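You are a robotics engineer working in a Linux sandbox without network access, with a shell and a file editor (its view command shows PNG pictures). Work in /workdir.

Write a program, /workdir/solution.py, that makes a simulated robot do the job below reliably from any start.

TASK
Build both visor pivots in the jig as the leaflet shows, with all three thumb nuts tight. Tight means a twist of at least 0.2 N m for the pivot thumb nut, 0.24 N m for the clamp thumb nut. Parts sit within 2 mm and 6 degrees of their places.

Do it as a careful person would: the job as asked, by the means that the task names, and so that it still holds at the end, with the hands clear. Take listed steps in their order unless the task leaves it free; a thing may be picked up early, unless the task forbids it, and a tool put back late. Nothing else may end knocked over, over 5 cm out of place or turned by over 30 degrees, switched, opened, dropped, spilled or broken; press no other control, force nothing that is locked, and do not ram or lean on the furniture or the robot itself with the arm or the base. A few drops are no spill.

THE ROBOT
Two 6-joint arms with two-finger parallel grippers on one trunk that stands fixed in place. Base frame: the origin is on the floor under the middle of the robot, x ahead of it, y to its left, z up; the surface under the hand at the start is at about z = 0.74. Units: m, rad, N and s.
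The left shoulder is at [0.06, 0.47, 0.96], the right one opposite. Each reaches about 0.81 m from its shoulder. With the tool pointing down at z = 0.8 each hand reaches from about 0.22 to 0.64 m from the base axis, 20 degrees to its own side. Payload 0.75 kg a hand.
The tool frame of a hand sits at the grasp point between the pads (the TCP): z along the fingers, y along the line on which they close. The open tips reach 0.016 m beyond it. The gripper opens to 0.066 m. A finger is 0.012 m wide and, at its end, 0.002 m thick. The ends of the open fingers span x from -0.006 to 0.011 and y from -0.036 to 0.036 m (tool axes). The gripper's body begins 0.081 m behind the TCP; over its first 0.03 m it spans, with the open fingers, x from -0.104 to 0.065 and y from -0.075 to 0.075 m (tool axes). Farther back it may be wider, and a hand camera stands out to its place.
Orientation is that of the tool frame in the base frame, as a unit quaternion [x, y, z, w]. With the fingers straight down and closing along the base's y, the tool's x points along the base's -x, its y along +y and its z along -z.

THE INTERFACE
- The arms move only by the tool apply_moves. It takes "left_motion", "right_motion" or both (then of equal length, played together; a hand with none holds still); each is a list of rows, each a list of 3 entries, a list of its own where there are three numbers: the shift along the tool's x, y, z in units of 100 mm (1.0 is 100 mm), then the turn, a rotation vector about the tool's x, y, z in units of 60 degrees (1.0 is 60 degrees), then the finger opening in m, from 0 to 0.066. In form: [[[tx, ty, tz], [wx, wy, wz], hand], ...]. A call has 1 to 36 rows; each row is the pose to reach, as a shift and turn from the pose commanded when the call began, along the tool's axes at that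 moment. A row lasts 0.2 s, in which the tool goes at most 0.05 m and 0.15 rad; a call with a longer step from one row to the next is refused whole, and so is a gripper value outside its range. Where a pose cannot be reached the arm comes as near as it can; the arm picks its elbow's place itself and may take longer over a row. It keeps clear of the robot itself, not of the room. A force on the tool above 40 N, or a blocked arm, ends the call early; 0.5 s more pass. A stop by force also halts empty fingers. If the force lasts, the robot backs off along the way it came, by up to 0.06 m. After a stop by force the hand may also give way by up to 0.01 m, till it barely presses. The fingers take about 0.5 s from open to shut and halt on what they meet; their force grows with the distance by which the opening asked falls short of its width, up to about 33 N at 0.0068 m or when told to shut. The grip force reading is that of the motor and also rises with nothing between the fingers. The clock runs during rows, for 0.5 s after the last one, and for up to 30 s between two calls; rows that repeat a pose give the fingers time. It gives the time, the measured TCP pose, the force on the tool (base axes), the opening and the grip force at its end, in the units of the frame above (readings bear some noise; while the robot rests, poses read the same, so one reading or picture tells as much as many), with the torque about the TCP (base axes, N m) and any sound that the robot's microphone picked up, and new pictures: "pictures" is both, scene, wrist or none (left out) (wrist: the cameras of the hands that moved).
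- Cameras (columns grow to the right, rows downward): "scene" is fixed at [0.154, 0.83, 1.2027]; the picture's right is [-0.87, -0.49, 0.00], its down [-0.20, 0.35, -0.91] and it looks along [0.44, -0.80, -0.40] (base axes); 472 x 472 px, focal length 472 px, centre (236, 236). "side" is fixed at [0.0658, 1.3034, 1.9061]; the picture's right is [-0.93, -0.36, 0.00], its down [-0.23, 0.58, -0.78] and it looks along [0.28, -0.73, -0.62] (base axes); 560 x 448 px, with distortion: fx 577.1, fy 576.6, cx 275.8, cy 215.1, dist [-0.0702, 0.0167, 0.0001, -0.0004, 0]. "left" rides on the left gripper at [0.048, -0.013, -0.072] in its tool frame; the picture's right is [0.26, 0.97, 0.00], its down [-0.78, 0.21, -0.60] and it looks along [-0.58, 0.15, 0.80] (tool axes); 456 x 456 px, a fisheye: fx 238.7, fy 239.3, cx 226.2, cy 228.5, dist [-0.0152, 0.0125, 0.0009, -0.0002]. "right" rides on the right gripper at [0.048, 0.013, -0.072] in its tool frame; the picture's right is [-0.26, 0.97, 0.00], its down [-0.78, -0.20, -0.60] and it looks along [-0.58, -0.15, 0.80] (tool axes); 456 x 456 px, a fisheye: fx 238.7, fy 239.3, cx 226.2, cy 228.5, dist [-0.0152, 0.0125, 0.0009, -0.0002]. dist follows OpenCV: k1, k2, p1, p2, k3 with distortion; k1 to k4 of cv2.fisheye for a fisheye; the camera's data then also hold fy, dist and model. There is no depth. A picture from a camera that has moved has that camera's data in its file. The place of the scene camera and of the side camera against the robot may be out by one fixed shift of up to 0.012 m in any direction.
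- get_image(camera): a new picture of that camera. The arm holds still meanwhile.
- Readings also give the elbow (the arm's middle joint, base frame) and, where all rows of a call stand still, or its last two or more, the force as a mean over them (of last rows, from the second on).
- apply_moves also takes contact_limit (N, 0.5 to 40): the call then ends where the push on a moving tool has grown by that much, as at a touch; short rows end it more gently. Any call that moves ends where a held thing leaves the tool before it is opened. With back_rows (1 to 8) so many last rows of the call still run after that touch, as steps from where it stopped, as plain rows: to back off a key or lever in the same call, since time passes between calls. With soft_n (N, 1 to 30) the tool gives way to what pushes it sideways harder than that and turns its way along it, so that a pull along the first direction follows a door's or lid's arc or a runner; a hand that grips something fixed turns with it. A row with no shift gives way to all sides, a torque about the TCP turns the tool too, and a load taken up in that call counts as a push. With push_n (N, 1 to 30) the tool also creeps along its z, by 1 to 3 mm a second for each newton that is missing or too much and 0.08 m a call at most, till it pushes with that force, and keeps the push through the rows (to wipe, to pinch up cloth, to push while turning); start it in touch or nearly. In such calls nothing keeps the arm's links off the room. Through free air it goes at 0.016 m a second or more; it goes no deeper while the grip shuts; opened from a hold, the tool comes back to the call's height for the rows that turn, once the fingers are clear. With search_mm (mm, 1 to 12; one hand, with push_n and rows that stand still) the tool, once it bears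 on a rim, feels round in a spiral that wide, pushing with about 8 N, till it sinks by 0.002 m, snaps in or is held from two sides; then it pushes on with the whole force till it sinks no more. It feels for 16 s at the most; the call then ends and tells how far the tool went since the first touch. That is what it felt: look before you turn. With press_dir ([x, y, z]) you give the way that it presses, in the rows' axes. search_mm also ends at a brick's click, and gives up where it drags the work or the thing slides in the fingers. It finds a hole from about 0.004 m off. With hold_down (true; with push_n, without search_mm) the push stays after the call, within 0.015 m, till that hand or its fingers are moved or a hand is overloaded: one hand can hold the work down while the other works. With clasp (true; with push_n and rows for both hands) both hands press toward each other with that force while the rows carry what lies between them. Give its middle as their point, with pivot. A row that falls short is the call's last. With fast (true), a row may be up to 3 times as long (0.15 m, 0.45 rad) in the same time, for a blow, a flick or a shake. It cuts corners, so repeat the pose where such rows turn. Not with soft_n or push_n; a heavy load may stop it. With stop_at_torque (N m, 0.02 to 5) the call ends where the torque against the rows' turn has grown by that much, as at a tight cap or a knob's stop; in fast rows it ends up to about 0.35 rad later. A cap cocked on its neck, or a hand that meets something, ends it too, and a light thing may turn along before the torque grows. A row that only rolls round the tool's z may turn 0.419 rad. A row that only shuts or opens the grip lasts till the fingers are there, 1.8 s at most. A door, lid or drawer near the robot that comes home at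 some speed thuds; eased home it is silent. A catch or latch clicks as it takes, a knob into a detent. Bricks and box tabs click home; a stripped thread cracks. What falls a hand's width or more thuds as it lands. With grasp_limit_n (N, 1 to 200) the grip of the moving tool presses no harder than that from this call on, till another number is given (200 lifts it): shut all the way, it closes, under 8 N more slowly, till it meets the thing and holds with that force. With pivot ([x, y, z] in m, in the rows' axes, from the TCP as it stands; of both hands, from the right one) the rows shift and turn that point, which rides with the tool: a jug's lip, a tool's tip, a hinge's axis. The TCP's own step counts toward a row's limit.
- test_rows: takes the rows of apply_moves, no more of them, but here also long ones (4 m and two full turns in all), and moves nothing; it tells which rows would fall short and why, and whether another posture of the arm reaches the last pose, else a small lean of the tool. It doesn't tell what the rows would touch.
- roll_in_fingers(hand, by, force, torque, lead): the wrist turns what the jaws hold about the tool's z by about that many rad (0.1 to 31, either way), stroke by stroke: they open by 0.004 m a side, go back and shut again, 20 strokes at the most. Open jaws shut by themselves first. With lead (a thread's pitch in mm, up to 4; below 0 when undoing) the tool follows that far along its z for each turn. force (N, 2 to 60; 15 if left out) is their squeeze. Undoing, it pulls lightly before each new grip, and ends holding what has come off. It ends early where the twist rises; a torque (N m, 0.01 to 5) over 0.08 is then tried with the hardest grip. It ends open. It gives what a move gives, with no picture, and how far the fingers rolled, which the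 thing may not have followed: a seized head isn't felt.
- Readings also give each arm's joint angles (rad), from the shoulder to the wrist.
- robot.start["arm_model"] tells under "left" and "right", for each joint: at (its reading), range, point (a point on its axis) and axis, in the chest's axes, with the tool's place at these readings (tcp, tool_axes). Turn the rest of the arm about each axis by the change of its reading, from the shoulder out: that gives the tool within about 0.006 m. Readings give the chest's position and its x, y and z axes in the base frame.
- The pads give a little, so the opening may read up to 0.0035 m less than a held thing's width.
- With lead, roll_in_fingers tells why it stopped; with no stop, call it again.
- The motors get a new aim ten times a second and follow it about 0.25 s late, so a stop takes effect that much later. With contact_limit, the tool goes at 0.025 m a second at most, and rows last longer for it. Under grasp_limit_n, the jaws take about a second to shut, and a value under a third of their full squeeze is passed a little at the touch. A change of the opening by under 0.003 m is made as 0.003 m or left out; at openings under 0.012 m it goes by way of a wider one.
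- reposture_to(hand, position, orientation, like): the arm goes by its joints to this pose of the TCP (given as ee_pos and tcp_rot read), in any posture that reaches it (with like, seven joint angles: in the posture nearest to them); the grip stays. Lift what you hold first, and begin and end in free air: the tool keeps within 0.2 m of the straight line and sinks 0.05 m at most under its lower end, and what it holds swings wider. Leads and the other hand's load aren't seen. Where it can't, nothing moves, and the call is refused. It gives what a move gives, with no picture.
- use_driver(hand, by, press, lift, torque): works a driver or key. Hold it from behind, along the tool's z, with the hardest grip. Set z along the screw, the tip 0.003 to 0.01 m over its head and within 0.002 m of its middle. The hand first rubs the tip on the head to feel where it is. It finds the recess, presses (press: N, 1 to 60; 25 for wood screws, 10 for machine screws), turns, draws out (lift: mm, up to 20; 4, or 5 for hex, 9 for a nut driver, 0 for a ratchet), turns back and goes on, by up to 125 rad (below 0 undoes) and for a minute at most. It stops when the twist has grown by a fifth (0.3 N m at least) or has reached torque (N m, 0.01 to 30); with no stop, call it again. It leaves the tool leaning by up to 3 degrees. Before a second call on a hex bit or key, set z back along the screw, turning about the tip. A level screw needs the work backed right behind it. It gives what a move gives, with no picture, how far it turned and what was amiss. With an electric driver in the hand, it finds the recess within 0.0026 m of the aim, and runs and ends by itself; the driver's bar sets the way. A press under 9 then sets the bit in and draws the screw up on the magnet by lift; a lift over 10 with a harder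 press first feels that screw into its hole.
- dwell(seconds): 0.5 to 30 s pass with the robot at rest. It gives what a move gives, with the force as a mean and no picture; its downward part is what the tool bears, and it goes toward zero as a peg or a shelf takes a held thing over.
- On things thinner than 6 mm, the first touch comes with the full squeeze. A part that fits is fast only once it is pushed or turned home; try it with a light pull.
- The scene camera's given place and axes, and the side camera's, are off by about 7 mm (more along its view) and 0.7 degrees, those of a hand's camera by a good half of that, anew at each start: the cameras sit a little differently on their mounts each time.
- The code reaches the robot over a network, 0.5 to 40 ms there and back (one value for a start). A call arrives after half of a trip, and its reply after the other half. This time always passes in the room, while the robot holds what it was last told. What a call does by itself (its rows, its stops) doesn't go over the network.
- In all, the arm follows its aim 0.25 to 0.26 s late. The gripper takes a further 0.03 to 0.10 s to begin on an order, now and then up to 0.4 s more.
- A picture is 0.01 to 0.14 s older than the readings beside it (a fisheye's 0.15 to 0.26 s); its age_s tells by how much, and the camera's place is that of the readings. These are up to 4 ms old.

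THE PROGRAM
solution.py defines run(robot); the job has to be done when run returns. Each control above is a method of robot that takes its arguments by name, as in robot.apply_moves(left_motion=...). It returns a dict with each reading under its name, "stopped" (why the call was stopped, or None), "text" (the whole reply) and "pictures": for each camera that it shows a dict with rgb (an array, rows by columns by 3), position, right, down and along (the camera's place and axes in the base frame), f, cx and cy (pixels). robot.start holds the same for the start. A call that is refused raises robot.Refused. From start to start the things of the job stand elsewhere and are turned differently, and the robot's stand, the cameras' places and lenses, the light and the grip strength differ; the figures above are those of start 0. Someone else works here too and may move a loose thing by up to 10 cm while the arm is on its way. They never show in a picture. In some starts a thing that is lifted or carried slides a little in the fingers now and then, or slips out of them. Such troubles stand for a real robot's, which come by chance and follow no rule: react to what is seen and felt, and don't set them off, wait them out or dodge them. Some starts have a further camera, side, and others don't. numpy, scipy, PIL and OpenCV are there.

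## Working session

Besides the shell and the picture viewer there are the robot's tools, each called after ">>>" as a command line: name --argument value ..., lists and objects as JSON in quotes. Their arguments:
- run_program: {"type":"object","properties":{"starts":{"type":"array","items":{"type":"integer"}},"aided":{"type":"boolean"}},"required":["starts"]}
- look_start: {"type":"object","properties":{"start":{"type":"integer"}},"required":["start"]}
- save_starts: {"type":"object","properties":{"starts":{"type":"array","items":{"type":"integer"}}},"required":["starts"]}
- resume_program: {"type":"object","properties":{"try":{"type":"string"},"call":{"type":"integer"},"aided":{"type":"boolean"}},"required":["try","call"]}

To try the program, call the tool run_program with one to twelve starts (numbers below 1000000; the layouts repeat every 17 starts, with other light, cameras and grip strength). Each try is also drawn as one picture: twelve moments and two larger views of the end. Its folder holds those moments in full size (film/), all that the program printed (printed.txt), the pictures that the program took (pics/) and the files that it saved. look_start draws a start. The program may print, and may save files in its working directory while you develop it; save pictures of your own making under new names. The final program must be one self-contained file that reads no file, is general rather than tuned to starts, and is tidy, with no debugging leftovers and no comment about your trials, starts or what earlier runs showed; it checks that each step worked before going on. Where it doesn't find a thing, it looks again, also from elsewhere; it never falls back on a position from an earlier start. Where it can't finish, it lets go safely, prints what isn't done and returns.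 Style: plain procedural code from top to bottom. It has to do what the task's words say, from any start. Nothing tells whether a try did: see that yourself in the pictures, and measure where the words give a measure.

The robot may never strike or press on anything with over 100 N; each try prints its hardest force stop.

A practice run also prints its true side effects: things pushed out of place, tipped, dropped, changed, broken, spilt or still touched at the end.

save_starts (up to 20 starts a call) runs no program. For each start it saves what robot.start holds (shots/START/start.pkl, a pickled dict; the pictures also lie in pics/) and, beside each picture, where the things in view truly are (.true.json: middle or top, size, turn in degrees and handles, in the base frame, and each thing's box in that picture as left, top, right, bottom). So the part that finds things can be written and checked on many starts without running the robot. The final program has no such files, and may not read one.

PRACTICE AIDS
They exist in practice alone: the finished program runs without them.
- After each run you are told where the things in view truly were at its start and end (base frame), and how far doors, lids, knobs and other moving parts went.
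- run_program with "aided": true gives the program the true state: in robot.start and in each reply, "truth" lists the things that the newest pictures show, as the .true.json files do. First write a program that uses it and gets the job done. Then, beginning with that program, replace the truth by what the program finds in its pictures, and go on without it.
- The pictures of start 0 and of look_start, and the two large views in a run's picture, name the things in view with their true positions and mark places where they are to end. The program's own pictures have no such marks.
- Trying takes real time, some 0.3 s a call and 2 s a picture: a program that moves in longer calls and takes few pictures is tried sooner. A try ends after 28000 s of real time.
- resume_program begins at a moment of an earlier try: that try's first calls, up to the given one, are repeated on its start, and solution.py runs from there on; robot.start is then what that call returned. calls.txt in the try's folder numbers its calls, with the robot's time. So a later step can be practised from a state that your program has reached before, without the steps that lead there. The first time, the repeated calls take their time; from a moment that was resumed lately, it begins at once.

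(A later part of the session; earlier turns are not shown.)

```bash
cd /workdir && cat src/c_cam.py src/d_find.py
```

```text
# ---------------------------------------------------------------- shapes

def circle(x, y, radius, count=20):
    angles = (np.arange(count) + 0.5) * 2 * np.pi / count
    return np.c_[np.cos(angles), np.sin(angles)] * radius / np.cos(np.pi / count) + [x, y]


def box(x0, x1, y0, y1):
    return np.array([[x1, y1], [x0, y1], [x0, y0], [x1, y0]], float)


def rounded(corners, radius):
    corners, points = np.array(corners, float), []
    for before, corner, after in zip(np.roll(corners, 1, 0), corners, np.roll(corners, -1, 0)):
        a, b = unit(corner - before), unit(after - corner)
        bend = np.arccos(a @ b)
        centre = corner - a * radius * np.tan(bend / 2) + radius * np.array([-a[1], a[0]])
        angles = np.arctan2(-a[0], a[1]) + bend * np.linspace(0, 1, 5)
        points += list(centre + radius * np.c_[np.cos(angles), np.sin(angles)])
    return np.array(points)


def solid(corners):
    """A convex body as its planes: rows (n, d) with n.p + d <= 0 inside."""
    return np.unique(ConvexHull(corners).equations.round(5), axis=0)


def depth_in(planes, points):
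    """How far points lie inside a convex body (below zero: outside)."""
    return -(points @ planes[:, :3].T + planes[:, 3]).max(-1)


def blocked(planes, points, eye):
    """Which of the sight lines from points to the eye pass through a convex body."""
    room = -(points @ planes[:, :3].T + planes[:, 3] + 0.15)
    rate = (eye - points) @ planes[:, :3].T
    t = room / np.where(abs(rate) < 1e-9, 1e-9, rate)
    return np.where(rate < 0, t, 0).max(1).clip(0) < np.where(rate >= 0, t, 1).min(1).clip(None, 1)


def shape(prisms, holes=(), spacing=1.5, tint=(0, 0, 0), **facts):
    """A thing made of upright convex prisms (outline, bottom, top, weight of its edges) with holes (x, y, radius).

    Each point on its edges is a row: place, tangent, the normals of its two faces, weight, whether it shows only
    on the outline, and the colour by which the thing stands out."""
    corners = [np.r_[np.c_[o, np.full(len(o), z0)], np.c_[o, np.full(len(o), z1)]] for o, z0, z1, _ in prisms]
    solids, up, rows = [solid(c) for c in corners], np.array([0, 0, 1.0]), []
    for outline, z0, z1, weight in prisms:
        ring = np.c_[outline, np.zeros(len(outline))]
        sides = np.roll(ring, -1, 0) - ring
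        outward = np.cross(unit(sides), up)
        for j, (corner, side) in enumerate(zip(ring, sides)):
            count = max(1, round(norm(side) / spacing))
            for k in (np.arange(count) + 0.5) / count:
                rows.append(np.r_[corner + side * k + up * z1, unit(side), outward[j], up, weight, 0])
                rows.append(np.r_[corner + side * k + up * z0, unit(side), outward[j], -up, weight / 2, 0])
            for z in np.arange(z0 + 1, z1, spacing):
                rows.append(np.r_[corner + up * z, up, outward[j], outward[j - 1], weight,
                                  outward[j] @ outward[j - 1] > 0.75])
    rows = np.array([row for row in rows if row[12] > 0])
    for planes in solids:
        for sign in (0.3, -0.3):
            rows = rows[depth_in(planes, rows[:, :3] + sign * unit(rows[:, 6:9] - rows[:, 9:12])) < 0.15]
    for x, y, radius in holes:
        for rim in circle(0, 0, 1, 14):
            rim = unit(np.r_[rim, 0])
            for z, face in ((prisms[0][2], up), (prisms[0][1], -up)):
                rows = np.r_[rows, [np.r_[[x, y, z] + rim * radius, np.cross(rim, up), face, face, 1.5, 0]]]
    corners = np.concatenate(corners)
    return dict(facts, solids=solids, edges=np.c_[rows, np.tile(tint, (len(rows), 1))], corners=corners,
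                hull=solid(corners),
                height=prisms[0][2], middle=(corners.min(0) + corners.max(0)) / 2 * [1, 1, 0] + up * prisms[0][2] / 2,
                size=norm(np.ptp(corners[:, :2], axis=0)) / 2 / (1.414 if facts.get('round') else 1))


def joined(things):
    """One rigid shape made of several (kind, pose)."""
    edges, solids = [], []
    for kind, T in things:
        rows = SHAPES[kind]['edges'].copy()
        rows[:, :12] = (rows[:, :12].reshape(-1, 3) @ T[:3, :3].T).reshape(-1, 12)
        rows[:, :3] += T[:3, 3]
        edges.append(rows)
        solids += [planes @ inv(T) for planes in SHAPES[kind]['solids']]
    return dict(edges=np.concatenate(edges), solids=solids)


def post(x, y, radius, z0, z1, weight=1.0):
    return circle(x, y, radius, 12), z0, z1, weight


BODY = rounded([(60, 25), (-24, 28), (-24, -28), (60, -25)], 8)
SHAPES = dict(
    jig=shape([(box(-130, 130, -50, 50), 0, 16, 1), post(0, 0, 4, 16, 43, 0.7), post(37, -21, 2.8, 16, 22, 0.4),
               post(-37, 21, 2.8, 16, 22, 0.4), post(98, 2, 2.4, 16, 22, 0.4), post(-98, -2, 2.4, 16, 22, 0.4)],
              spacing=3),
    plate=shape([(BODY, 0, 7.5, 1), (rounded(box(-44, -18, -10, 10), 3), 0, 7.5, 1), post(0, 0, 6, 7.5, 16.6, 0),
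                 post(0, 0, 3, 16.6, 36.3, 0.6), post(-17, 21, 3.4, 7.5, 17.3, 0.3), post(56, 0, 3.4, 7.5, 17.3, 0.3),
                 post(56, 0, 2, 17.3, 23.3, 0.3), post(30, -16, 2.95, 7.5, 15.1, 0.3),
                 post(50, -16, 1.9, 7.5, 15.1, 0.3), post(32, 2, 1.9, 7.5, 15.1, 0.3),
                 post(47, 16, 2.4, 7.5, 15.1, 0.3), (box(23, 34.5, 23.5, 25.6), 7.5, 11.5, 0)],
                spacing=2, tint=(-1, -1, -1)),
    clamp=shape([(circle(0, 0, 15.4, 48), 0, 16, 1)], [(0, 0, 4.5)], tint=(1, 1, -2), round=True),
    pawl=shape([(np.array([(6.7, 5.9), (-20.4, 5.9), (-33.3, 2), (-33.3, -2), (-20.4, -5.9), (6.7, -5.9)]), 0, 9, 1)],
               [(0, 0, 2.86)], spacing=1.2, tint=(2, 0, -2)),
    buffer=shape([(circle(0, 0, 6.25, 28), 0, 8.5, 1)], [(0, 0, 2.4)], tint=(-2, 0, 2), round=True),
    catch=shape([(box(-8, 48, -6, 6), 0, 9, 1), (box(36, 48, -6, 6), 9, 15.5, 1)], [(0, 0, 3.2), (20, 0, 2.3)],
                tint=(2, -1, -1)),
    wheel=shape([(circle(0, 0, 17.8, 54), 0, 8.7, 1)], [(0, 0, 6.35)], round=True),
    cover=shape([(BODY, 0, 7.5, 1)], [(0, 0, 3.5), (56, 0, 2.35)], spacing=2, tint=(-2, 1, 1)),
    nut=shape([(circle(0, 0, 12.2, 44), 0, 11, 1)], [(0, 0, 3.4)], round=True),
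    board=shape([(box(-125, 125, -120, 120), 0, 8, 1)], spacing=5))

# One finger, on the side of +y with its pad at y = 0: the blade and its root.
FINGER = [np.array([(x, y, z) for z, xs, ys in levels for x in xs for y in ys]) for levels in (
    [(TIP, (-0.7, 9), (0, 2.5)), (-38, (-20, 20), (5, 26))],
    [(-36, (-19, 20), (4, 28)), (-50, (-24, 29), (5, 42)), (-75, (-45, 20), (5, 60))])]


def fingertips():
    """The edges of the wide open fingers that stand out against the table."""
    rows, toward = [], np.array([0.5, 0, -0.87])
    for side in (1, -1):
        for a, b, out, count in (((9, 2.5, TIP), (14.3, 13.2, -10), (0.2, 0.2, 0.1), 20),
                                 ((9, 0, TIP), (-0.7, 0, TIP), (0, -0.2, 0), 12),
                                 ((-0.7, 0, TIP), (-9.8, 2.5, -10), (0, -0.2, 0), 20)):
            a, b = (np.add(end, [0, OPEN / 2, 0]) * [1, side, 1] for end in (a, b))
            out = np.multiply(out, [1, side, 1])
            rows += [np.r_[a + (b - a) * k, unit(b - a), out + toward, out - toward, 1, 0, -1, -1, -1]
                     for k in np.linspace(0.15, 0.9, count)]
    return dict(edges=np.array(rows), solids=[])


SHAPES['fingers'] = fingertips()


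# ---------------------------------------------------------------- cameras

def picture_pose(picture):
    T = shift(*1000 * np.array(picture['position']))
    T[:3, :3] = Rotation.from_matrix(np.transpose([picture['right'], picture['down'], picture['along']])).as_matrix()
    return T


def take_view(hand):
    """The picture of this hand in the last reply, with all that is needed to place it."""
    picture = state['reply']['pictures'][hand]
    lens = picture['f'], picture.get('fy', picture['f']), picture['cx'], picture['cy'], np.array(picture['dist'])
    return dict(hand=hand, rgb=np.array(picture['rgb']), lens=lens, q=read_joints(hand), gap=gap_of(hand))


def look_from(hand, goal):
    if not travel(hand, goal, rest=1, pictures='wrist'):
        set_fingers(hand, arms[hand]['opening'], pictures='wrist')
    return take_view(hand)


def mount(hand, errors=None):
    errors = arms[hand]['errors'] if errors is None else errors
    return shift(*errors[6:9]) @ arms[hand]['mount'] @ turn(*errors[9:])


def view_tool(view):
    """Where the tool was. A view without joint angles is taken in the tool's own frame."""
    return np.eye(4) if view['q'] is None else forward(view['hand'], view['q'] + arms[view['hand']]['errors'][:6])


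def camera(view):
    return view_tool(view) @ mount(view['hand'])


def project(view, points):
    """Pixels of points that are given in the camera's frame."""
    fx, fy, cx, cy, k = view['lens']
    r = np.maximum(np.hypot(points[..., 0], points[..., 1]), 1e-9)
    angle = np.arctan2(r, points[..., 2])
    scale = angle * np.polyval([k[3], k[2], k[1], k[0], 1], np.minimum(angle, 1.4) ** 2) / r
    return np.stack([fx * points[..., 0] * scale + cx, fy * points[..., 1] * scale + cy], -1)


def rays(view, pixels):
    """Directions, in the camera's frame, in which pixels look."""
    fx, fy, cx, cy, k = view['lens']
    xy = (np.asarray(pixels, float) - [cx, cy]) / [fx, fy]
    bent = angle = np.maximum(norm(xy), 1e-9)
    for _ in range(4):
        angle = bent / np.polyval([k[3], k[2], k[1], k[0], 1], angle ** 2)
    return np.concatenate([xy * (np.sin(angle) / bent)[..., None], np.cos(angle)[..., None]], -1)


def on_level(view, pixels, z):
    """Where pixels see the level z."""
    C = camera(view)
    directions = rays(view, pixels) @ C[:3, :3].T
    return C[:3, 3] + directions * ((z - C[2, 3]) / np.minimum(directions[..., 2:], -0.02))


def prepare(view):
    """Adds to a view which of its pixels see past the hand, and the strength and direction of its edges."""
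    if 'free' in view:
        return view
    rows, columns = view['rgb'].shape[:2]
    pixels = np.stack(np.meshgrid(np.arange(0.5, columns, 2), np.arange(0.5, rows, 2)), -1)
    M = mount(view['hand'])
    far = apply(M, 200 * rays(view, pixels.reshape(-1, 2)))
    hidden = (far[:, 2] < M[2, 3] + 35) | (norm(pixels - view['lens'][2:4]).ravel() > 250)
    for side in (1, -1):
        for piece in FINGER:
            hidden |= blocked(solid((piece + [0, view['gap'] / 2, 0]) * [1, side, 1]), far, M[:3, 3])
    hidden = np.pad(hidden.reshape(pixels.shape[:2])[1:-1, 1:-1], 1, constant_values=True).astype(np.uint8)
    hidden = cv2.resize(hidden, (columns, rows), interpolation=cv2.INTER_NEAREST)
    view['free'] = cv2.dilate(hidden, cv2.getStructuringElement(cv2.MORPH_ELLIPSE, (7, 7))) == 0
    view['sharp'] = cv2.GaussianBlur(view['rgb'].astype(np.float32), (0, 0), 0.6)
    view['grain'] = edge_grain(view['sharp']) * view['free'][..., None]
    return view


def edge_grain(image):
    """For each pixel, (cos, sin) of twice the direction across its edge, as long as the edge is clear (0 to 1)."""
    image = cv2.GaussianBlur(image, (0, 0), 0.7)
    level = cv2.GaussianBlur(image.mean(2), (0, 0), 3)[..., None] + 25
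    gx, gy = (cv2.Sobel(image, -1, *d) / 8 / level for d in ((1, 0), (0, 1)))
    grain = np.dstack([(gx * gx - gy * gy).sum(2), (2 * gx * gy).sum(2)])
    return grain / (norm(grain)[..., None] + 0.04 ** 2)


def sample(image, pixels, how=cv2.INTER_LINEAR):
    pixels = pixels.astype(np.float32)
    return cv2.remap(image, pixels[..., 0], pixels[..., 1], how)


def is_free(view, pixels):
    rows, columns = view['free'].shape
    return view['free'][pixels[..., 1].clip(0, rows - 1).astype(int), pixels[..., 0].clip(0, columns - 1).astype(int)]


# ---------------------------------------------------------------- fitting shapes to pictures

def visible_edges(kind, T, view, others=(), C=None):
    """The rows of a shape's edges that a view shows, with a last column: +1 or -1 on its outline, else 0."""
    C = camera(view) if C is None else C
    eye, rows = apply(inv(T), C[:3, 3]), SHAPES[kind]['edges']
    first, second = (((eye - rows[:, :3]) * rows[:, k:k + 3]).sum(1) > 0 for k in (6, 9))
    outline = (first != second) * np.sign((np.cross(rows[:, 3:6], rows[:, :3] - eye)
                                           * (rows[:, 6:9] + rows[:, 9:12])).sum(1))
    rows = np.c_[rows, outline][np.where(rows[:, 13] > 0, first != second, first | second)]
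    for other, U in [(kind, T)] * (len(SHAPES[kind]['solids']) > 1) + list(others):
        points, eye = apply(inv(U) @ T, rows[:, :3]), apply(inv(U), C[:3, 3])
        rows = rows[~np.any([blocked(planes, points, eye) for planes in SHAPES[other]['solids']], 0)]
    return rows


def in_picture(rows, view, U):
    """Pixels of edge points and the directions across their edges; U is the shape's pose to the camera."""
    pixels = project(view, apply(U, rows[:, :3]))
    along = unit(project(view, apply(U, rows[:, :3] + 0.1 * rows[:, 3:6])) - pixels)
    return pixels, np.c_[along[:, 1], -along[:, 0]]


def slide(kind, poses, view, radius, others=(), blur=1.0, level=True):
    """Slides each pose over the picture to where its edges match best: at its own height if level, else by turning
    it about the camera. Gives (score, pose), the best first."""
    grain = cv2.GaussianBlur(prepare(view)['grain'], (0, 0), blur)
    line = np.arange(-radius, radius + 0.1, max(1.0, blur))
    offsets = np.stack(np.meshgrid(line, line), -1).reshape(-1, 2)
    C, found = camera(view), []
    for T in poses:
        rows = visible_edges(kind, T, view, others, C)
        if len(rows) < 8:
            continue
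        pixels, n = in_picture(rows, view, inv(C) @ T)
        wanted = np.c_[n[:, 0] ** 2 - n[:, 1] ** 2, 2 * n[:, 0] * n[:, 1]] * rows[:, 12:13]
        scores = np.einsum('pok,pk->o', sample(grain, pixels[:, None] + offsets), wanted) / rows[:, 12].sum()
        middle = np.median(pixels, 0).clip(0, view['free'].shape[::-1])
        a, b = rays(view, [middle, middle + offsets[scores.argmax()]])
        if level:
            a, b = np.array([a, b]) @ C[:3, :3].T
            drop = apply(T, rows[:, :3])[:, 2].mean() - C[2, 3]
            found.append((scores.max(), shift(*(b / b[2] - a / a[2]) * drop) @ T))
        else:
            found.append((scores.max(), C @ turn(*np.cross(a, b)) @ inv(C) @ T))
    return sorted(found, key=lambda pair: -pair[0])


def find_edges(rows, view, U, reach):
    """For each edge point: its direction across, the pixel of the edge found within reach, and how clear that is."""
    pixels, n = in_picture(rows, view, U)
    line = np.arange(-reach - 1, reach + 1.01, 0.25)
    across = pixels[:, None] + line[:, None] * n[:, None]
    colours = sum(sample(view['sharp'], across + k * n[:, None, ::-1] * [1, -1], cv2.INTER_CUBIC) for k in (-0.6, 0.6))
    rise = (colours[:, 4:] - colours[:, :-4]) / (colours.mean((1, 2), keepdims=True) + 50)
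    strength = norm(rise) * np.where((rise * rows[:, None, 14:17]).sum(2) * rows[:, 17:] > 0, 0.35, 1)
    line, middle = line[3:-3], strength[:, 1:-1]
    merit = np.sqrt(middle) * (middle >= strength[:, 2:]) * (middle >= strength[:, :-2])
    merit = merit * np.exp(-0.5 * (line / reach) ** 2)
    best, each = merit.argmax(1), np.arange(len(rows))
    a, b, c = (strength[each, best + k] for k in range(3))
    found = pixels + n * (line[best] + 0.25 * (0.5 * (a - c) / np.minimum(a - 2 * b + c, -1e-9)).clip(-1, 1))[:, None]
    free = is_free(view, pixels)
    return n, found, (merit.max(1) > 0) * free * b * b / (b * b + 0.045 ** 2), free


def fit(kind, T, views, spread, others=(), prior=None, reaches=(3, 2, 2, 1.5)):
    """Fits a shape's pose to the edges in views. spread: how far the pose may lie from prior, along its own axes.
    Each view after the first may be shifted a little against it.

    Gives the pose, a score from 0 to 1, the share of its edges in sight, and the information on the pose."""
    prior = T if prior is None else prior
    cameras = [camera(prepare(view)) for view in views]
    shifts = np.zeros((len(views), 3))
    firmness = np.diag(1 / np.square(np.r_[spread, [0.001] * 3, [0.8] * (3 * len(views) - 3)]))
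    for reach in reaches:
        matches = []
        for k, (view, C) in enumerate(zip(views, cameras)):
            rows = visible_edges(kind, T, view, others, C)
            if len(rows):
                matches.append((k, view, rows) + find_edges(rows, view, inv(C) @ T @ shift(*shifts[k]), reach))
        for _ in range(3):
            information, pull, sums = 0 * firmness, np.zeros(len(firmness)), np.full(3, 1e-6)
            for k, view, rows, n, found, clear, free in matches:
                U = inv(cameras[k]) @ T @ shift(*shifts[k])
                pixels = project(view, apply(U, rows[:, :3]))
                miss = ((found - pixels) * n).sum(1)
                G = 100 * ((project(view, apply(U, rows[:, :3] + 0.01 * np.eye(3)[:, None])) - pixels) * n).sum(2).T
                J = np.c_[G, np.cross(rows[:, :3], G), np.kron(np.eye(len(views))[k], G)]
                weight = rows[:, 12] * clear / (1 + (miss / (0.35 * reach)) ** 2) ** 2
                information += J.T @ (J * weight[:, None])
                pull += J.T @ (weight * miss)
                sums += rows[:, 12] @ np.c_[clear * np.exp(-miss ** 2), free, np.ones(len(rows))]
            d = np.linalg.solve(information + firmness, pull - firmness @ np.r_[unstep(inv(prior) @ T), shifts.ravel()])
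            T, shifts = T @ step(d[:6]), shifts + d[6:].reshape(-1, 3)
    return dict(pose=T, score=sums[0] / max(sums[1], 15), seen=sums[1] / sums[2], information=information[:6, :6])


# ---------------------------------------------------------------- the table from above

BOARDS_APART = 610.0


def from_above(view, xs, ys, z):
    """A view redrawn on the level z (rows along x, columns along y), and how well each cell is seen (0 to 1)."""
    C = camera(prepare(view))
    points = np.stack(list(np.meshgrid(xs, ys, indexing='ij')) + [np.full((len(xs), len(ys)), z)], -1)
    pixels = project(view, apply(inv(C), points))
    steep = (C[2, 3] - z) / norm(points - C[:3, 3])
    seen = cv2.erode(is_free(view, pixels).astype(np.uint8), np.ones((5, 5))) * ((steep - 0.45) / 0.35).clip(0, 1)
    return sample(view['sharp'], pixels), seen.astype(np.float32)


def outline_match(kind, grain, cell, yaw=0.0):
    """How well the edges of a shape's top match a grain image from above, for each place of its origin."""
    rows = SHAPES[kind]['edges']
    rows = rows[(rows[:, 11] > 0.5) & (abs(rows[:, 2] - SHAPES[kind]['height']) < 0.1)]
    places, along = (apply(turn(z=yaw), rows[:, k:k + 3]) for k in (0, 3))
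    half = int(abs(places[:, :2]).max() / cell) + 2
    kernel = np.zeros((2 * half + 1, 2 * half + 1, 2), np.float32)
    wanted = np.c_[along[:, 0] ** 2 - along[:, 1] ** 2, -2 * along[:, 0] * along[:, 1]]
    np.add.at(kernel, tuple(np.round(places[:, :2] / cell + half).astype(int).T), wanted * rows[:, 12:13])
    return sum(cv2.filter2D(grain[..., k], -1, kernel[..., k], borderType=cv2.BORDER_CONSTANT)
               for k in (0, 1)) / rows[:, 12].sum()


def find_fixtures(views):
    """Rough poses of the jig and of the two boards to either side of it."""
    xs, ys, cell = np.arange(200, 740, 2.5), np.arange(-560, 700, 2.5), 2.5
    grain, weight = 0, 0.3
    for view in views:
        image, seen = from_above(view, xs, ys, TABLE + 10)
        grain, weight = grain + edge_grain(image) * seen[..., None], weight + seen[..., None]
    grain = cv2.GaussianBlur((grain / weight).astype(np.float32), (0, 0), 1.5)

    def best(kind, yaws, image, allowed):
        scores = np.array([outline_match(kind, image, cell, yaw) for yaw in np.radians(yaws)]) * allowed
        k, i, j = np.unravel_index(scores.argmax(), scores.shape)
        return flat(xs[i], ys[j], TABLE, np.radians(yaws[k]))

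    def near(values, middle, half):
        return abs(values - middle) < half

    slants = np.arange(-21, 22, 3)
    middle = best('board', slants, grain, near(xs, 450, 130)[:, None] & (ys > 170))[1, 3] - BOARDS_APART / 2
    across = grain[:, near(ys, middle, 160), 0]
    state['front'] = xs[(np.percentile(-across, 30, axis=1) * (xs < 340)).argmax()]
    inner = grain * near(xs, state['front'] + 185, 170)[:, None, None]
    things = {hand: best('board', slants, inner, near(xs, state['front'] + 175, 65)[:, None]
                         & near(ys, middle + side * BOARDS_APART / 2, 45)) for hand, side in zip(HANDS, (1, -1))}
    things['jig'] = best('jig', np.arange(0, 180, 3), grain,
                         near(xs, state['front'] + 230, 140)[:, None] & near(ys, middle, 150))
    return things


# ---------------------------------------------------------------- calibration

def find_mount(hand, views):
    """Sets the camera's place on the hand by the fingertips, which stand still in all its views."""
    mean = np.mean([view['rgb'] for view in views], 0).astype(np.float32)
    view = dict(views[0], q=None, sharp=mean, grain=edge_grain(mean), free=np.ones(mean.shape[:2], bool))
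    line = range(-16, 17, 4)
    starts = slide('fingers', [shift(x, y, z) for x in line for y in line for z in line], view, 6, blur=2, level=False)[:12]
    result = max((fit('fingers', start, [view], [8, 8, 8, 0.004, 0.004, 0.004], prior=np.eye(4), reaches=(5, 3, 2, 2))
                  for _, start in starts), key=lambda r: r['score'])
    note('mount', hand, unstep(result['pose']) * [1, 1, 1, 1e3, 1e3, 1e3], round(result['score'], 2))  #D
    if result['score'] < 0.6:
        raise Trouble('the %s camera does not show the fingertips' % hand)
    arms[hand]['mount'] = inv(result['pose']) @ arms[hand]['mount']


def sighting(name, view, result):
    """A fitted pose as a measurement between camera and thing, weighted with the arm's own scatter."""
    U = inv(result['pose']) @ camera(view)
    carry = np.block([[U[:3, :3], np.cross(U[:3, 3], U[:3, :3].T).T], [np.zeros((3, 3)), U[:3, :3]]])
    scatter = carry @ np.diag([0.35] * 3 + [0.0015] * 3) ** 2 @ carry.T
    firmness = result['information'] @ np.linalg.inv(np.eye(6) + scatter @ result['information'])
    values, vectors = np.linalg.eigh((firmness + firmness.T) / 2)
    return dict(name=name, hand=view['hand'], q=view['q'], U=U, weight=(vectors * np.sqrt(values.clip(0))).T)


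def adjust(sightings, things):
    """Finds the errors of both arms, and the poses of things that lie flat, that explain all sightings."""
    names = list(things)
    usual = np.tile([0.04] * 6 + [0.5] * 3 + [0.005] * 3, 2)

    def placed(x):
        return {name: things[name] @ flat(d[0], d[1], 0, d[2]) for name, d in zip(names, x[24:].reshape(-1, 3))}

    def misses(x, poses, s):
        errors = x[12 * HANDS.index(s['hand']):][:12]
        C = forward(s['hand'], s['q'] + errors[:6]) @ mount(s['hand'], errors)
        return s['weight'] @ pose_gap(s['U'] @ inv(C) @ poses[s['name']], np.eye(4))

    x = np.r_[arms['left']['errors'], arms['right']['errors'], np.zeros(3 * len(names))]
    scale = np.r_[usual, [50, 50, 0.2] * len(names)]
    for tolerance in (30, 8, 4, 3):
        trials = [x + 1e-4 * d for d in np.diag(scale)]
        poses, moved = placed(x), [placed(t) for t in trials]
        H, g = np.eye(len(x)), x / scale
        for s in sightings:
            used = np.r_[12 * HANDS.index(s['hand']) + np.arange(12), 24 + 3 * names.index(s['name']) + np.arange(3)]
            r = misses(x, poses, s)
            J = np.transpose([misses(trials[k], moved[k], s) - r for k in used]) / 1e-4
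            s['miss'] = norm(r)
            trust = 1 / (1 + (s['miss'] / tolerance) ** 2)
            H[np.ix_(used, used)] += trust * J.T @ J
            g[used] += trust * J.T @ r
        x = x - scale * np.linalg.solve(H, g)
    arms['left']['errors'], arms['right']['errors'] = x[:12], x[12:24]
    things.update(placed(x))


def sight(name, kind, T, view, radius):
    """Looks for a large thing in one view, up to radius pixels from where it is expected."""
    rows = visible_edges(kind, T, prepare(view))
    if is_free(view, in_picture(rows, view, inv(camera(view)) @ T)[0]).mean() < 0.45 \
            or norm(camera(view)[:3, 3] - T[:3, 3]) > 340:
        return []
    starts = [T]
    if radius:
        starts = [T @ turn(z=a) for a in np.array([-1, 0, 1]) * radius / 600]
        T = slide(kind, starts, view, radius, blur=1 + radius / 18, level=False)[0][1]
        starts = [T @ shift(x, 0, z) for x in (-radius / 3, 0, radius / 3) for z in (-radius / 4, 0, radius / 4)]
        starts = [pose for _, pose in slide(kind, starts, view, 6, blur=2, level=False)[:4]]
    results = [fit(kind, start, [view], [12, 12, 12, 0.05, 0.05, 0.05], reaches=(5, 3, 2, 1.5)[0 if radius else 1:])
               for start in starts]
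    result = max(results, key=lambda r: r['score'])
    return [dict(sighting(name, view, result), score=result['score'])] if result['score'] > 0.3 else []


def calibrate(views, things):
    """Learns the arms' and cameras' errors from views of the jig and the boards, and corrects their poses."""
    for radius in (36, 10, 0):
        sightings = [s for view in views for name, T in things.items()
                     for s in sight(name, 'jig' if name == 'jig' else 'board', T, view, radius)]
        adjust(sightings, things)
    note('calibration', len(sightings), np.array([s['miss'] for s in sightings]))  #D
    for hand in HANDS:  #D
        note(hand, arms[hand]['errors'] * np.repeat([1e3, 1e3, 1, 1e3], 3))  #D
    return sightings
```

```bash
cd /workdir && cat src/e_part.py src/f_grip.py
```

```text
# ---------------------------------------------------------------- loose parts

def middle_of(part):
    return apply(part['pose'], SHAPES[part['kind']]['middle'])


def lowest(kind, T):
    return apply(T, SHAPES[kind]['corners'])[:, 2].min()


def level_at(point):
    on_board = any((abs(apply(inv(state['things'][hand]), point)[:2]) < (125, 120)).all() for hand in HANDS)
    return TABLE + 8 * on_board


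def viewpoint(hand, point, distance, bearing, slant):
    """A pose from which the camera sees a point past the fingertips, looking by slant toward the bearing."""
    out = point - arms[hand]['shoulder']
    for lean in np.arange(0, 1.1, 0.06):
        for spin in (np.pi / 2, -np.pi / 2, np.pi) if point[0] > state['front'] + 270 else (0, np.pi / 2):
            T = shift(*point) @ turn(z=np.arctan2(out[1], out[0])) @ turn(y=-lean) \
                @ turn(slant * np.sin(bearing), -slant * np.cos(bearing)) @ turn(z=spin) @ DOWN \
                @ turn(y=0.2) @ shift(-36, 0, -distance)
            if stretch(hand, T) < REACH - 6 and T[2, 3] > TABLE + 68 and posture(hand, T) is not None:
                return T
    raise Trouble('the %s hand cannot look at %s' % (hand, point.round()))


def attitudes(kind, any_way):
    """The ways in which a part may be turned: flat, or else also leaning on an edge, on its side or upside down."""
    yaws = [0] if SHAPES[kind].get('round') else np.radians(np.arange(0, 360, 10))
    if not any_way:
        return [turn(z=yaw) for yaw in yaws]
    if SHAPES[kind].get('round'):
        leans = [turn(z=a) @ turn(x=b) for a in np.radians(np.arange(0, 360, 30)) for b in (0.25, 0.5, 0.75)]
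        return leans + [turn(z=a) @ turn(x=np.pi / 2) for a in np.radians(np.arange(0, 180, 15))]
    leans = [turn(y=0.3), turn(y=-0.3)]
    if SHAPES[kind]['size'] < 35:
        leans += [turn(x=a) for a in (0.6, -0.6, np.pi / 2)] + [turn(y=0.6), turn(y=-0.6)]
    else:
        leans += [turn(x=0.35), turn(x=-0.35)]
    if kind == 'catch':
        leans += [turn(x=-np.pi / 2), turn(x=np.pi) @ turn(y=-0.18)]
    return [turn(z=yaw) @ lean for yaw in yaws for lean in leans]


def guesses(kind, point, turns, views, radius):
    """The few poses near a point that match two views best."""
    middle, found = SHAPES[kind]['middle'], []
    eyes = [camera(view)[:3, 3] for view in views]
    starts = [shift(*point[:2], level_at(point) - lowest(kind, R @ shift(*-middle))) @ R @ shift(*-middle)
              for R in turns]
    for first, T in slide(kind, starts, views[0], radius, blur=1 + radius / 25)[:10]:
        for size in (1, 0.5) if SHAPES[kind]['size'] > 25 else ():
            nudges = np.r_[np.zeros((1, 3)), np.eye(3), -np.eye(3)] * [0.16, 0.12, 0.06] * size
            first, T = slide(kind, [T @ shift(*middle) @ turn(*d) @ shift(*-middle) for d in nudges], views[0], 4,
                             blur=1 + size)[0]
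        second, U = slide(kind, [T], views[1], 18, blur=1.5)[0]
        a, b = (unit(apply(pose, middle) - eye) for pose, eye in zip((T, U), eyes))
        along = np.linalg.lstsq(np.transpose([a, -b]), eyes[1] - eyes[0], rcond=None)[0]
        miss = norm(eyes[0] + a * along[0] - eyes[1] - b * along[1])
        found.append((first + second / (1 + (miss / 4) ** 2),
                      shift(*eyes[0] + a * along[0] - apply(T, middle)) @ T))
    return [T for _, T in sorted(found, key=lambda pair: -pair[0])[:5]]


def measure(kind, point, views, radius):
    """The pose of a part near a point, and whether it lies flat."""
    spread = [6, 6, 6, 0.3, 0.3, 0.001 if SHAPES[kind].get('round') else 0.3]
    results = []
    for any_way in (False, True):
        results += [fit(kind, T, views, spread, reaches=(4, 3, 2, 2, 1.5))
                    for T in guesses(kind, point, attitudes(kind, any_way), views, radius)]
        best = max(results, key=lambda r: r['score'])
        best['flat'] = tilt_of(best['pose']) < 0.04 + 1 / SHAPES[kind]['size']
        if best['flat'] and best['score'] > 0.68:
            break
    T, middle = best['pose'], SHAPES[kind]['middle']
    best['raw'] = T  #D
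    if best['flat']:
        T = flat(*apply(T, middle), yaw_of(T)) @ shift(*-middle)
    level = TABLE + 8 * (lowest(kind, T) > TABLE + 4.5)
    return dict(best, pose=shift(z=level - lowest(kind, T)) @ T)


def examine(part):
    """Takes a close look at a loose part from two sides. Tells whether it is there."""
    point = middle_of(part)
    hand = min(HANDS, key=lambda h: norm(point - arms[h]['shoulder']))
    use(hand)
    arms[hand]['opening'] = OPEN
    views = [look_from(hand, viewpoint(hand, point, 70, bearing, 0.3)) for bearing in (1.3, -1.3)]
    result = measure(part['kind'], point, views, 30)
    for view in views:  #D
        keep('examine', view, kind=part['kind'], pose=result['pose'], point=point)  #D
    note('examine', part['kind'], show(result['pose']), show(result['raw'])[[2, 4]], result['flat'], round(result['score'], 2))  #D
    if result['score'] < 0.45:
        return False
    part.update(pose=result['pose'], flat=result['flat'])
    return True


# ---------------------------------------------------------------- planning grips and resting places

# For each part: where along it the pads take it, how high over its foot the fingertips end, its width there.
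GRIPS = dict(plate=(13.5, 3.0, 53.3), clamp=(0, 5.0, 31.5), pawl=(-2.5, 3.5, 11.8), buffer=(0, 3.2, 12.5),
             catch=(12, 3.5, 12.0), wheel=(0, 3.3, 36.5), cover=(2, 2.8, 54.2), nut=(0, 3.8, 25.0))
CELL = 2.5
CORNER = np.array([150, -750])
TAKEN = 99


def use(hand):
    """Gets the other arm out of this hand's way."""
    park(HANDS[hand == 'left'])


def standing(skip=None):
    """All that stands on the table, as (kind, pose)."""
    jig = state['things']['jig']
    return [('board', state['things'][hand]) for hand in HANDS] + [('jig', jig)] * (skip != 'jig') \
        + [(kind, jig @ T) for kind, T in state['built'] if skip != 'jig'] \
        + [(part['kind'], part['pose']) for part in state['loose'] if part is not skip]


def hand_points(opening):
    """Points on the fingers and on the gripper's body."""
    blade = FINGER[0].reshape(2, 2, 2, 3)
    blade = np.array([blade[0] + (blade[1] - blade[0]) * k for k in (0, 0.07, 0.2, 0.4, 0.7, 1)])
    points = np.concatenate([(blade[:, 0] + (blade[:, 1] - blade[:, 0]) * k).reshape(-1, 3) for k in (0, 0.5, 1)])
    points = points + [0, opening / 2, 0]
    return np.r_[points, points * [1, -1, 1], [(x, y, -81) for x in (-104, 0, 65) for y in (-75, 0, 75)]]


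def room(T, opening, things):
    """How near the hand comes to the table or to these things."""
    points = apply(T, hand_points(opening))
    gaps = [points[:, 2].min() - TABLE]
    for kind, U in things:
        if norm(U[:2, 3] - T[:2, 3]) < 2 * SHAPES[kind]['size'] + 120:
            bodies = SHAPES[kind]['solids'] if kind == 'jig' else [SHAPES[kind]['hull']]
            gaps += [-depth_in(planes, apply(inv(U), points)).max() for planes in bodies]
    return min(gaps)


def grip_on(kind, spin, pitch=0.0, roll=0.0, x=None, back=0.0):
    """The tool's pose in the part's frame. Nuts are taken on the tool's axis, all else in the middle of the pads."""
    pad = 0.5 if kind in ('nut', 'clamp') and not pitch else 4.0
    return flat(GRIPS[kind][0] if x is None else x, 0, GRIPS[kind][1] + 2.5, spin) @ DOWN @ turn(y=pitch) \
        @ turn(x=roll) @ shift(-pad, 0, 2.5 - TIP - back)


def spins(kind):
    return np.radians(np.arange(0, 360, 15 if SHAPES[kind].get('round') else 180))


def reachable(hand, T, limit=REACH - 10):
    """Whether the hand gets to a pose and to the place above it, with some turn of the wrist to spare."""
    if max(stretch(hand, T), stretch(hand, T @ shift(z=-30))) > limit:
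        return False
    q = posture(hand, T)
    return q is not None and abs(q[5]) < HIGHEST[5] - 0.2


def free_opening(T, width, things):
    """The opening with which the hand best gets down to a grip, and the room that it then has."""
    openings = [min(OPEN, width + extra) for extra in (14, 10, 7)]
    return max(((o, min(2.5, room(T, o, things), (o - width) / 2 - 2.5)) for o in openings), key=lambda c: c[1])


def floor_plan(skip):
    """The height of the free surfaces over the table, and TAKEN elsewhere."""
    plan = np.zeros((260, 600), np.uint8)
    for kind, T in standing(skip):
        outline = cv2.convexHull(cells_of(apply(T, SHAPES[kind]['corners']))[:, ::-1].astype(np.int32))
        cv2.fillConvexPoly(plan, outline, 8 if kind == 'board' else TAKEN)
    return plan


def cells_of(points):
    return np.round((points[..., :2] - CORNER) / CELL).astype(int).clip(0, (259, 599))


def footprint(kind, margin):
    """Points that cover a part's outline, widened by a margin."""
    low, high = SHAPES[kind]['corners'].min(0) - margin, SHAPES[kind]['corners'].max(0) + margin
    xs, ys = (np.linspace(a, b, int((b - a) / 7) + 2) for a, b in zip(low[:2], high[:2]))
    points = np.array([(x, y, 0) for x in xs for y in ys])
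    return points[norm(points) < high[0] + 1] if SHAPES[kind].get('round') else points


def resting_places(part, takers):
    """Poses in which a part would lie flat and free where one of these hands reaches it from straight above."""
    kind, plan, front = part['kind'], floor_plan(part), state['front']
    sides = [state['things'][hand][1, 3] for hand in HANDS]
    grid = np.array([(x, y, 0) for x in np.arange(front + 30, front + 290, 8.0)
                     for y in np.arange(sides[1] - 100, sides[0] + 100, 8.0)])
    far = np.min([norm((grid - arms[hand]['shoulder'])[:, :2]) for hand in takers], 0)
    grid, places = grid[(far < REACH - 24) & (far > 290)], []
    for margin in (24, 15):
        for yaw in np.radians(np.arange(0, 360, 15)):
            U = turn(z=yaw) @ shift(-GRIPS[kind][0])
            points = grid[:, None] + apply(U, footprint(kind, margin))
            heights = plan[tuple(np.moveaxis(cells_of(points), -1, 0))]
            good = (np.ptp(heights, axis=1) == 0) & (heights[:, 0] < TAKEN) & (points[..., 0].min(1) > front)
            cost = norm(grid[:, :2] - middle_of(part)[:2]) + 300 * (margin < 20)
            places += [(cost[k], shift(*grid[k, :2], TABLE + heights[k, 0].item()) @ U) for k in np.flatnonzero(good)]
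    return np.array([T for _, T in sorted(places, key=lambda pair: pair[0])]).reshape(-1, 4, 4)


def rough_grips(part):
    """All ways to take a part as it lies, the plainest first: (tool in the part's frame, width)."""
    kind, found = part['kind'], []
    x, _, width = GRIPS[kind]
    places = [(spin, x, width, 0) for spin in spins(kind)]
    if kind in ('pawl', 'catch'):
        middle, length = SHAPES[kind]['middle'][0], np.ptp(SHAPES[kind]['corners'][:, 0])
        places += [(spin, middle + d, width, 0.1) for spin in spins(kind) for d in (-5, 5)]
        places += [(spin + np.pi / 2, middle, length, 0.5) for spin in spins(kind)]
    if kind in ('plate', 'cover'):
        places += [(spin, other, width, 0.2) for spin in spins(kind) for other in (-8, 26, 42)]
    for spin, x, width, cost in places:
        for pitch in np.radians(np.arange(-135, 225, 7.5)):
            for roll in [0] + [k * 3 / width for k in (-1, 1)]:
                G = grip_on(kind, spin, pitch, roll, x)
                lean = tilt_of(part['pose'] @ G @ DOWN)
                if lean < 0.9:
                    found.append((cost + lean + tilt_of(G @ DOWN) + abs(roll) * width / 8, G, width))
    return [(G, width) for _, G, width in sorted(found, key=lambda c: c[0])]


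def plan_move(part, takers):
    """A way to take a part and lay it down flat for one of the takers: (hand, grip, opening, tool at the end)."""
    things, grips = standing(part), rough_grips(part)
    nearest = sorted(HANDS, key=lambda h: norm(middle_of(part) - arms[h]['shoulder']))
    for goals in (resting_places(part, takers), resting_places(part, nearest[:1])):
        for needed in (2.0, 0.7):
            for hand in nearest:
                for G, width in grips:
                    if stretch(hand, part['pose'] @ G) > REACH - 10:
                        continue
                    opening, gap = free_opening(part['pose'] @ G, width, things)
                    if gap < needed:
                        G = G @ shift(z=-1.5)
                        opening, gap = free_opening(part['pose'] @ G, width, things)
                    if gap < needed or not reachable(hand, part['pose'] @ G):
                        continue
                    ends = goals @ righted(part['kind'], G)
                    far = norm((ends @ [0, 0, -WRIST, 1])[:, :3] - arms[hand]['shoulder'])
                    for T in ends[(far < REACH - 20) & (far > 300)][:200:5]:
                        if reachable(hand, T) and room(T, opening, things) > 1:
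                            return hand, G, opening, T
    return None


def righted(kind, G):
    """The tool's pose to a resting place when it sets a part down as upright as the hand's lean allows."""
    lean, pad = tilt_of(G @ DOWN), apply(G, [4, 0, TIP - 2.5])
    axis = unit(np.cross(G[:3, 2], [0, 0, -1]))
    U = shift(*pad) @ turn(*axis * max(0, lean - 0.8)) @ shift(*-pad)
    tips = apply(U @ G, hand_points(15))[:, 2].min()
    return shift(z=max(1 - lowest(kind, U), 2.2 - tips)) @ U @ G


# ---------------------------------------------------------------- taking and laying down

def settle_at(hand, goal, tolerance=1.2, **options):
    """Moves to a pose, and again while it has come to rest off it."""
    move(hand, goal, pace=14, rest=1, **options)
    gap = pose_gap(goal, tool(hand))
    note('   arrive', gap * [1, 1, 1, 1e3, 1e3, 1e3])  #D
    for _ in range(3):
        if abs(pose_gap(goal, tool(hand))[:3]).max() > tolerance:
            move(hand, goal, rest=1, **options)
            note('   again ', pose_gap(goal, tool(hand)) * [1, 1, 1, 1e3, 1e3, 1e3])  #D


def in_hand(hand, view, slack=1.0):
    """Fits the held part to a view of the fingers. Tells whether it is still there."""
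    hold, view = arms[hand]['holds'], dict(prepare(view), q=None)
    kind, expected = hold['kind'], hold['pose']
    spread = np.array([2, 1, 0.5, 0.01, 0.03, 0.02]) * slack
    if SHAPES[kind].get('round'):
        expected = expected @ turn(z=-yaw_of(DOWN @ expected))
        spread[5] = 0.001
    starts = [expected, slide(kind, [expected], view, 12)[0][1]]
    result = max((fit(kind, T, [view], spread, prior=expected) for T in starts), key=lambda r: r['score'])
    note('   in hand', kind, unstep(inv(expected) @ result['pose']) * [1, 1, 1, 1e3, 1e3, 1e3],  #D
         round(result['score'], 2), round(result['seen'], 2), 'gap %.1f' % gap_of(hand))  #D
    hold['pose'] = result['pose']
    return result['score'] > 0.35


def take(hand, part, G, opening):
    """Picks a part up with the grip G. Tells whether the hand has it."""
    kind = part['kind']
    use(hand)
    arms[hand]['opening'] = opening
    view = look_from(hand, part['pose'] @ G @ shift(z=-30))
    start = slide(kind, [part['pose']], view, 16)[0][1]
    result = fit(kind, start, [view], [4, 4, 0.1, 0.002, 0.002, 0.001 if SHAPES[kind].get('round') else 0.05])
    keep('hover', view, kind=kind, pose=result['pose'])  #D
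    note('take', hand, kind, unstep(inv(part['pose']) @ result['pose']) * [1, 1, 1, 1e3, 1e3, 1e3],  #D
         round(result['score'], 2))  #D
    if result['score'] < 0.4:
        return False
    part['pose'] = result['pose']
    settle_at(hand, part['pose'] @ G)
    set_fingers(hand, 0, pictures='wrist')
    held = inv(tool(hand)) @ part['pose']
    held[1, 3] -= apply(held, [apply(G, [4, 0, TIP - 2.5])[0], 0, 5])[1]
    arms[hand]['holds'] = dict(kind=kind, pose=held, gap=gap_of(hand))
    view = take_view(hand)
    gripped = gap_of(hand) > 4 and in_hand(hand, view)
    keep('closed', view, kind=kind, held=arms[hand]['holds']['pose'])  #D
    if not gripped:
        let_go(hand, opening)
        return False
    state['loose'] = [other for other in state['loose'] if other is not part]
    back_off(hand, 30)
    return True


def back_off(hand, distance):
    """Draws the hand straight back from the pose now commanded."""
    count = int(distance / 12) + 1
    send(hand, [np.array([0, 0, -distance * k / count, 0, 0, 0]) for k in range(1, count + 1)])
    arms[hand]['command'] = None


def let_go(hand, opening):
    set_fingers(hand, min(OPEN, opening))
    arms[hand]['holds'] = None
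    back_off(hand, 32)


def lay_aside(part, takers):
    """Lays a part down flat and free, if it can be where one of the takers reaches it."""
    plan = plan_move(part, takers)
    if plan is None:
        raise Trouble('there is no way to take the %s' % part['kind'])
    hand, G, opening, end = plan
    note('lay aside', hand, part['kind'], 'grip', show(G @ DOWN), 'to', show(end @ DOWN))  #D
    if take(hand, part, G, opening):
        travel(hand, end @ shift(z=-30))
        move(hand, end, pace=14, rest=1)
        state['loose'].append(part)
        part['pose'] = tool(hand) @ arms[hand]['holds']['pose']
        let_go(hand, opening)
```

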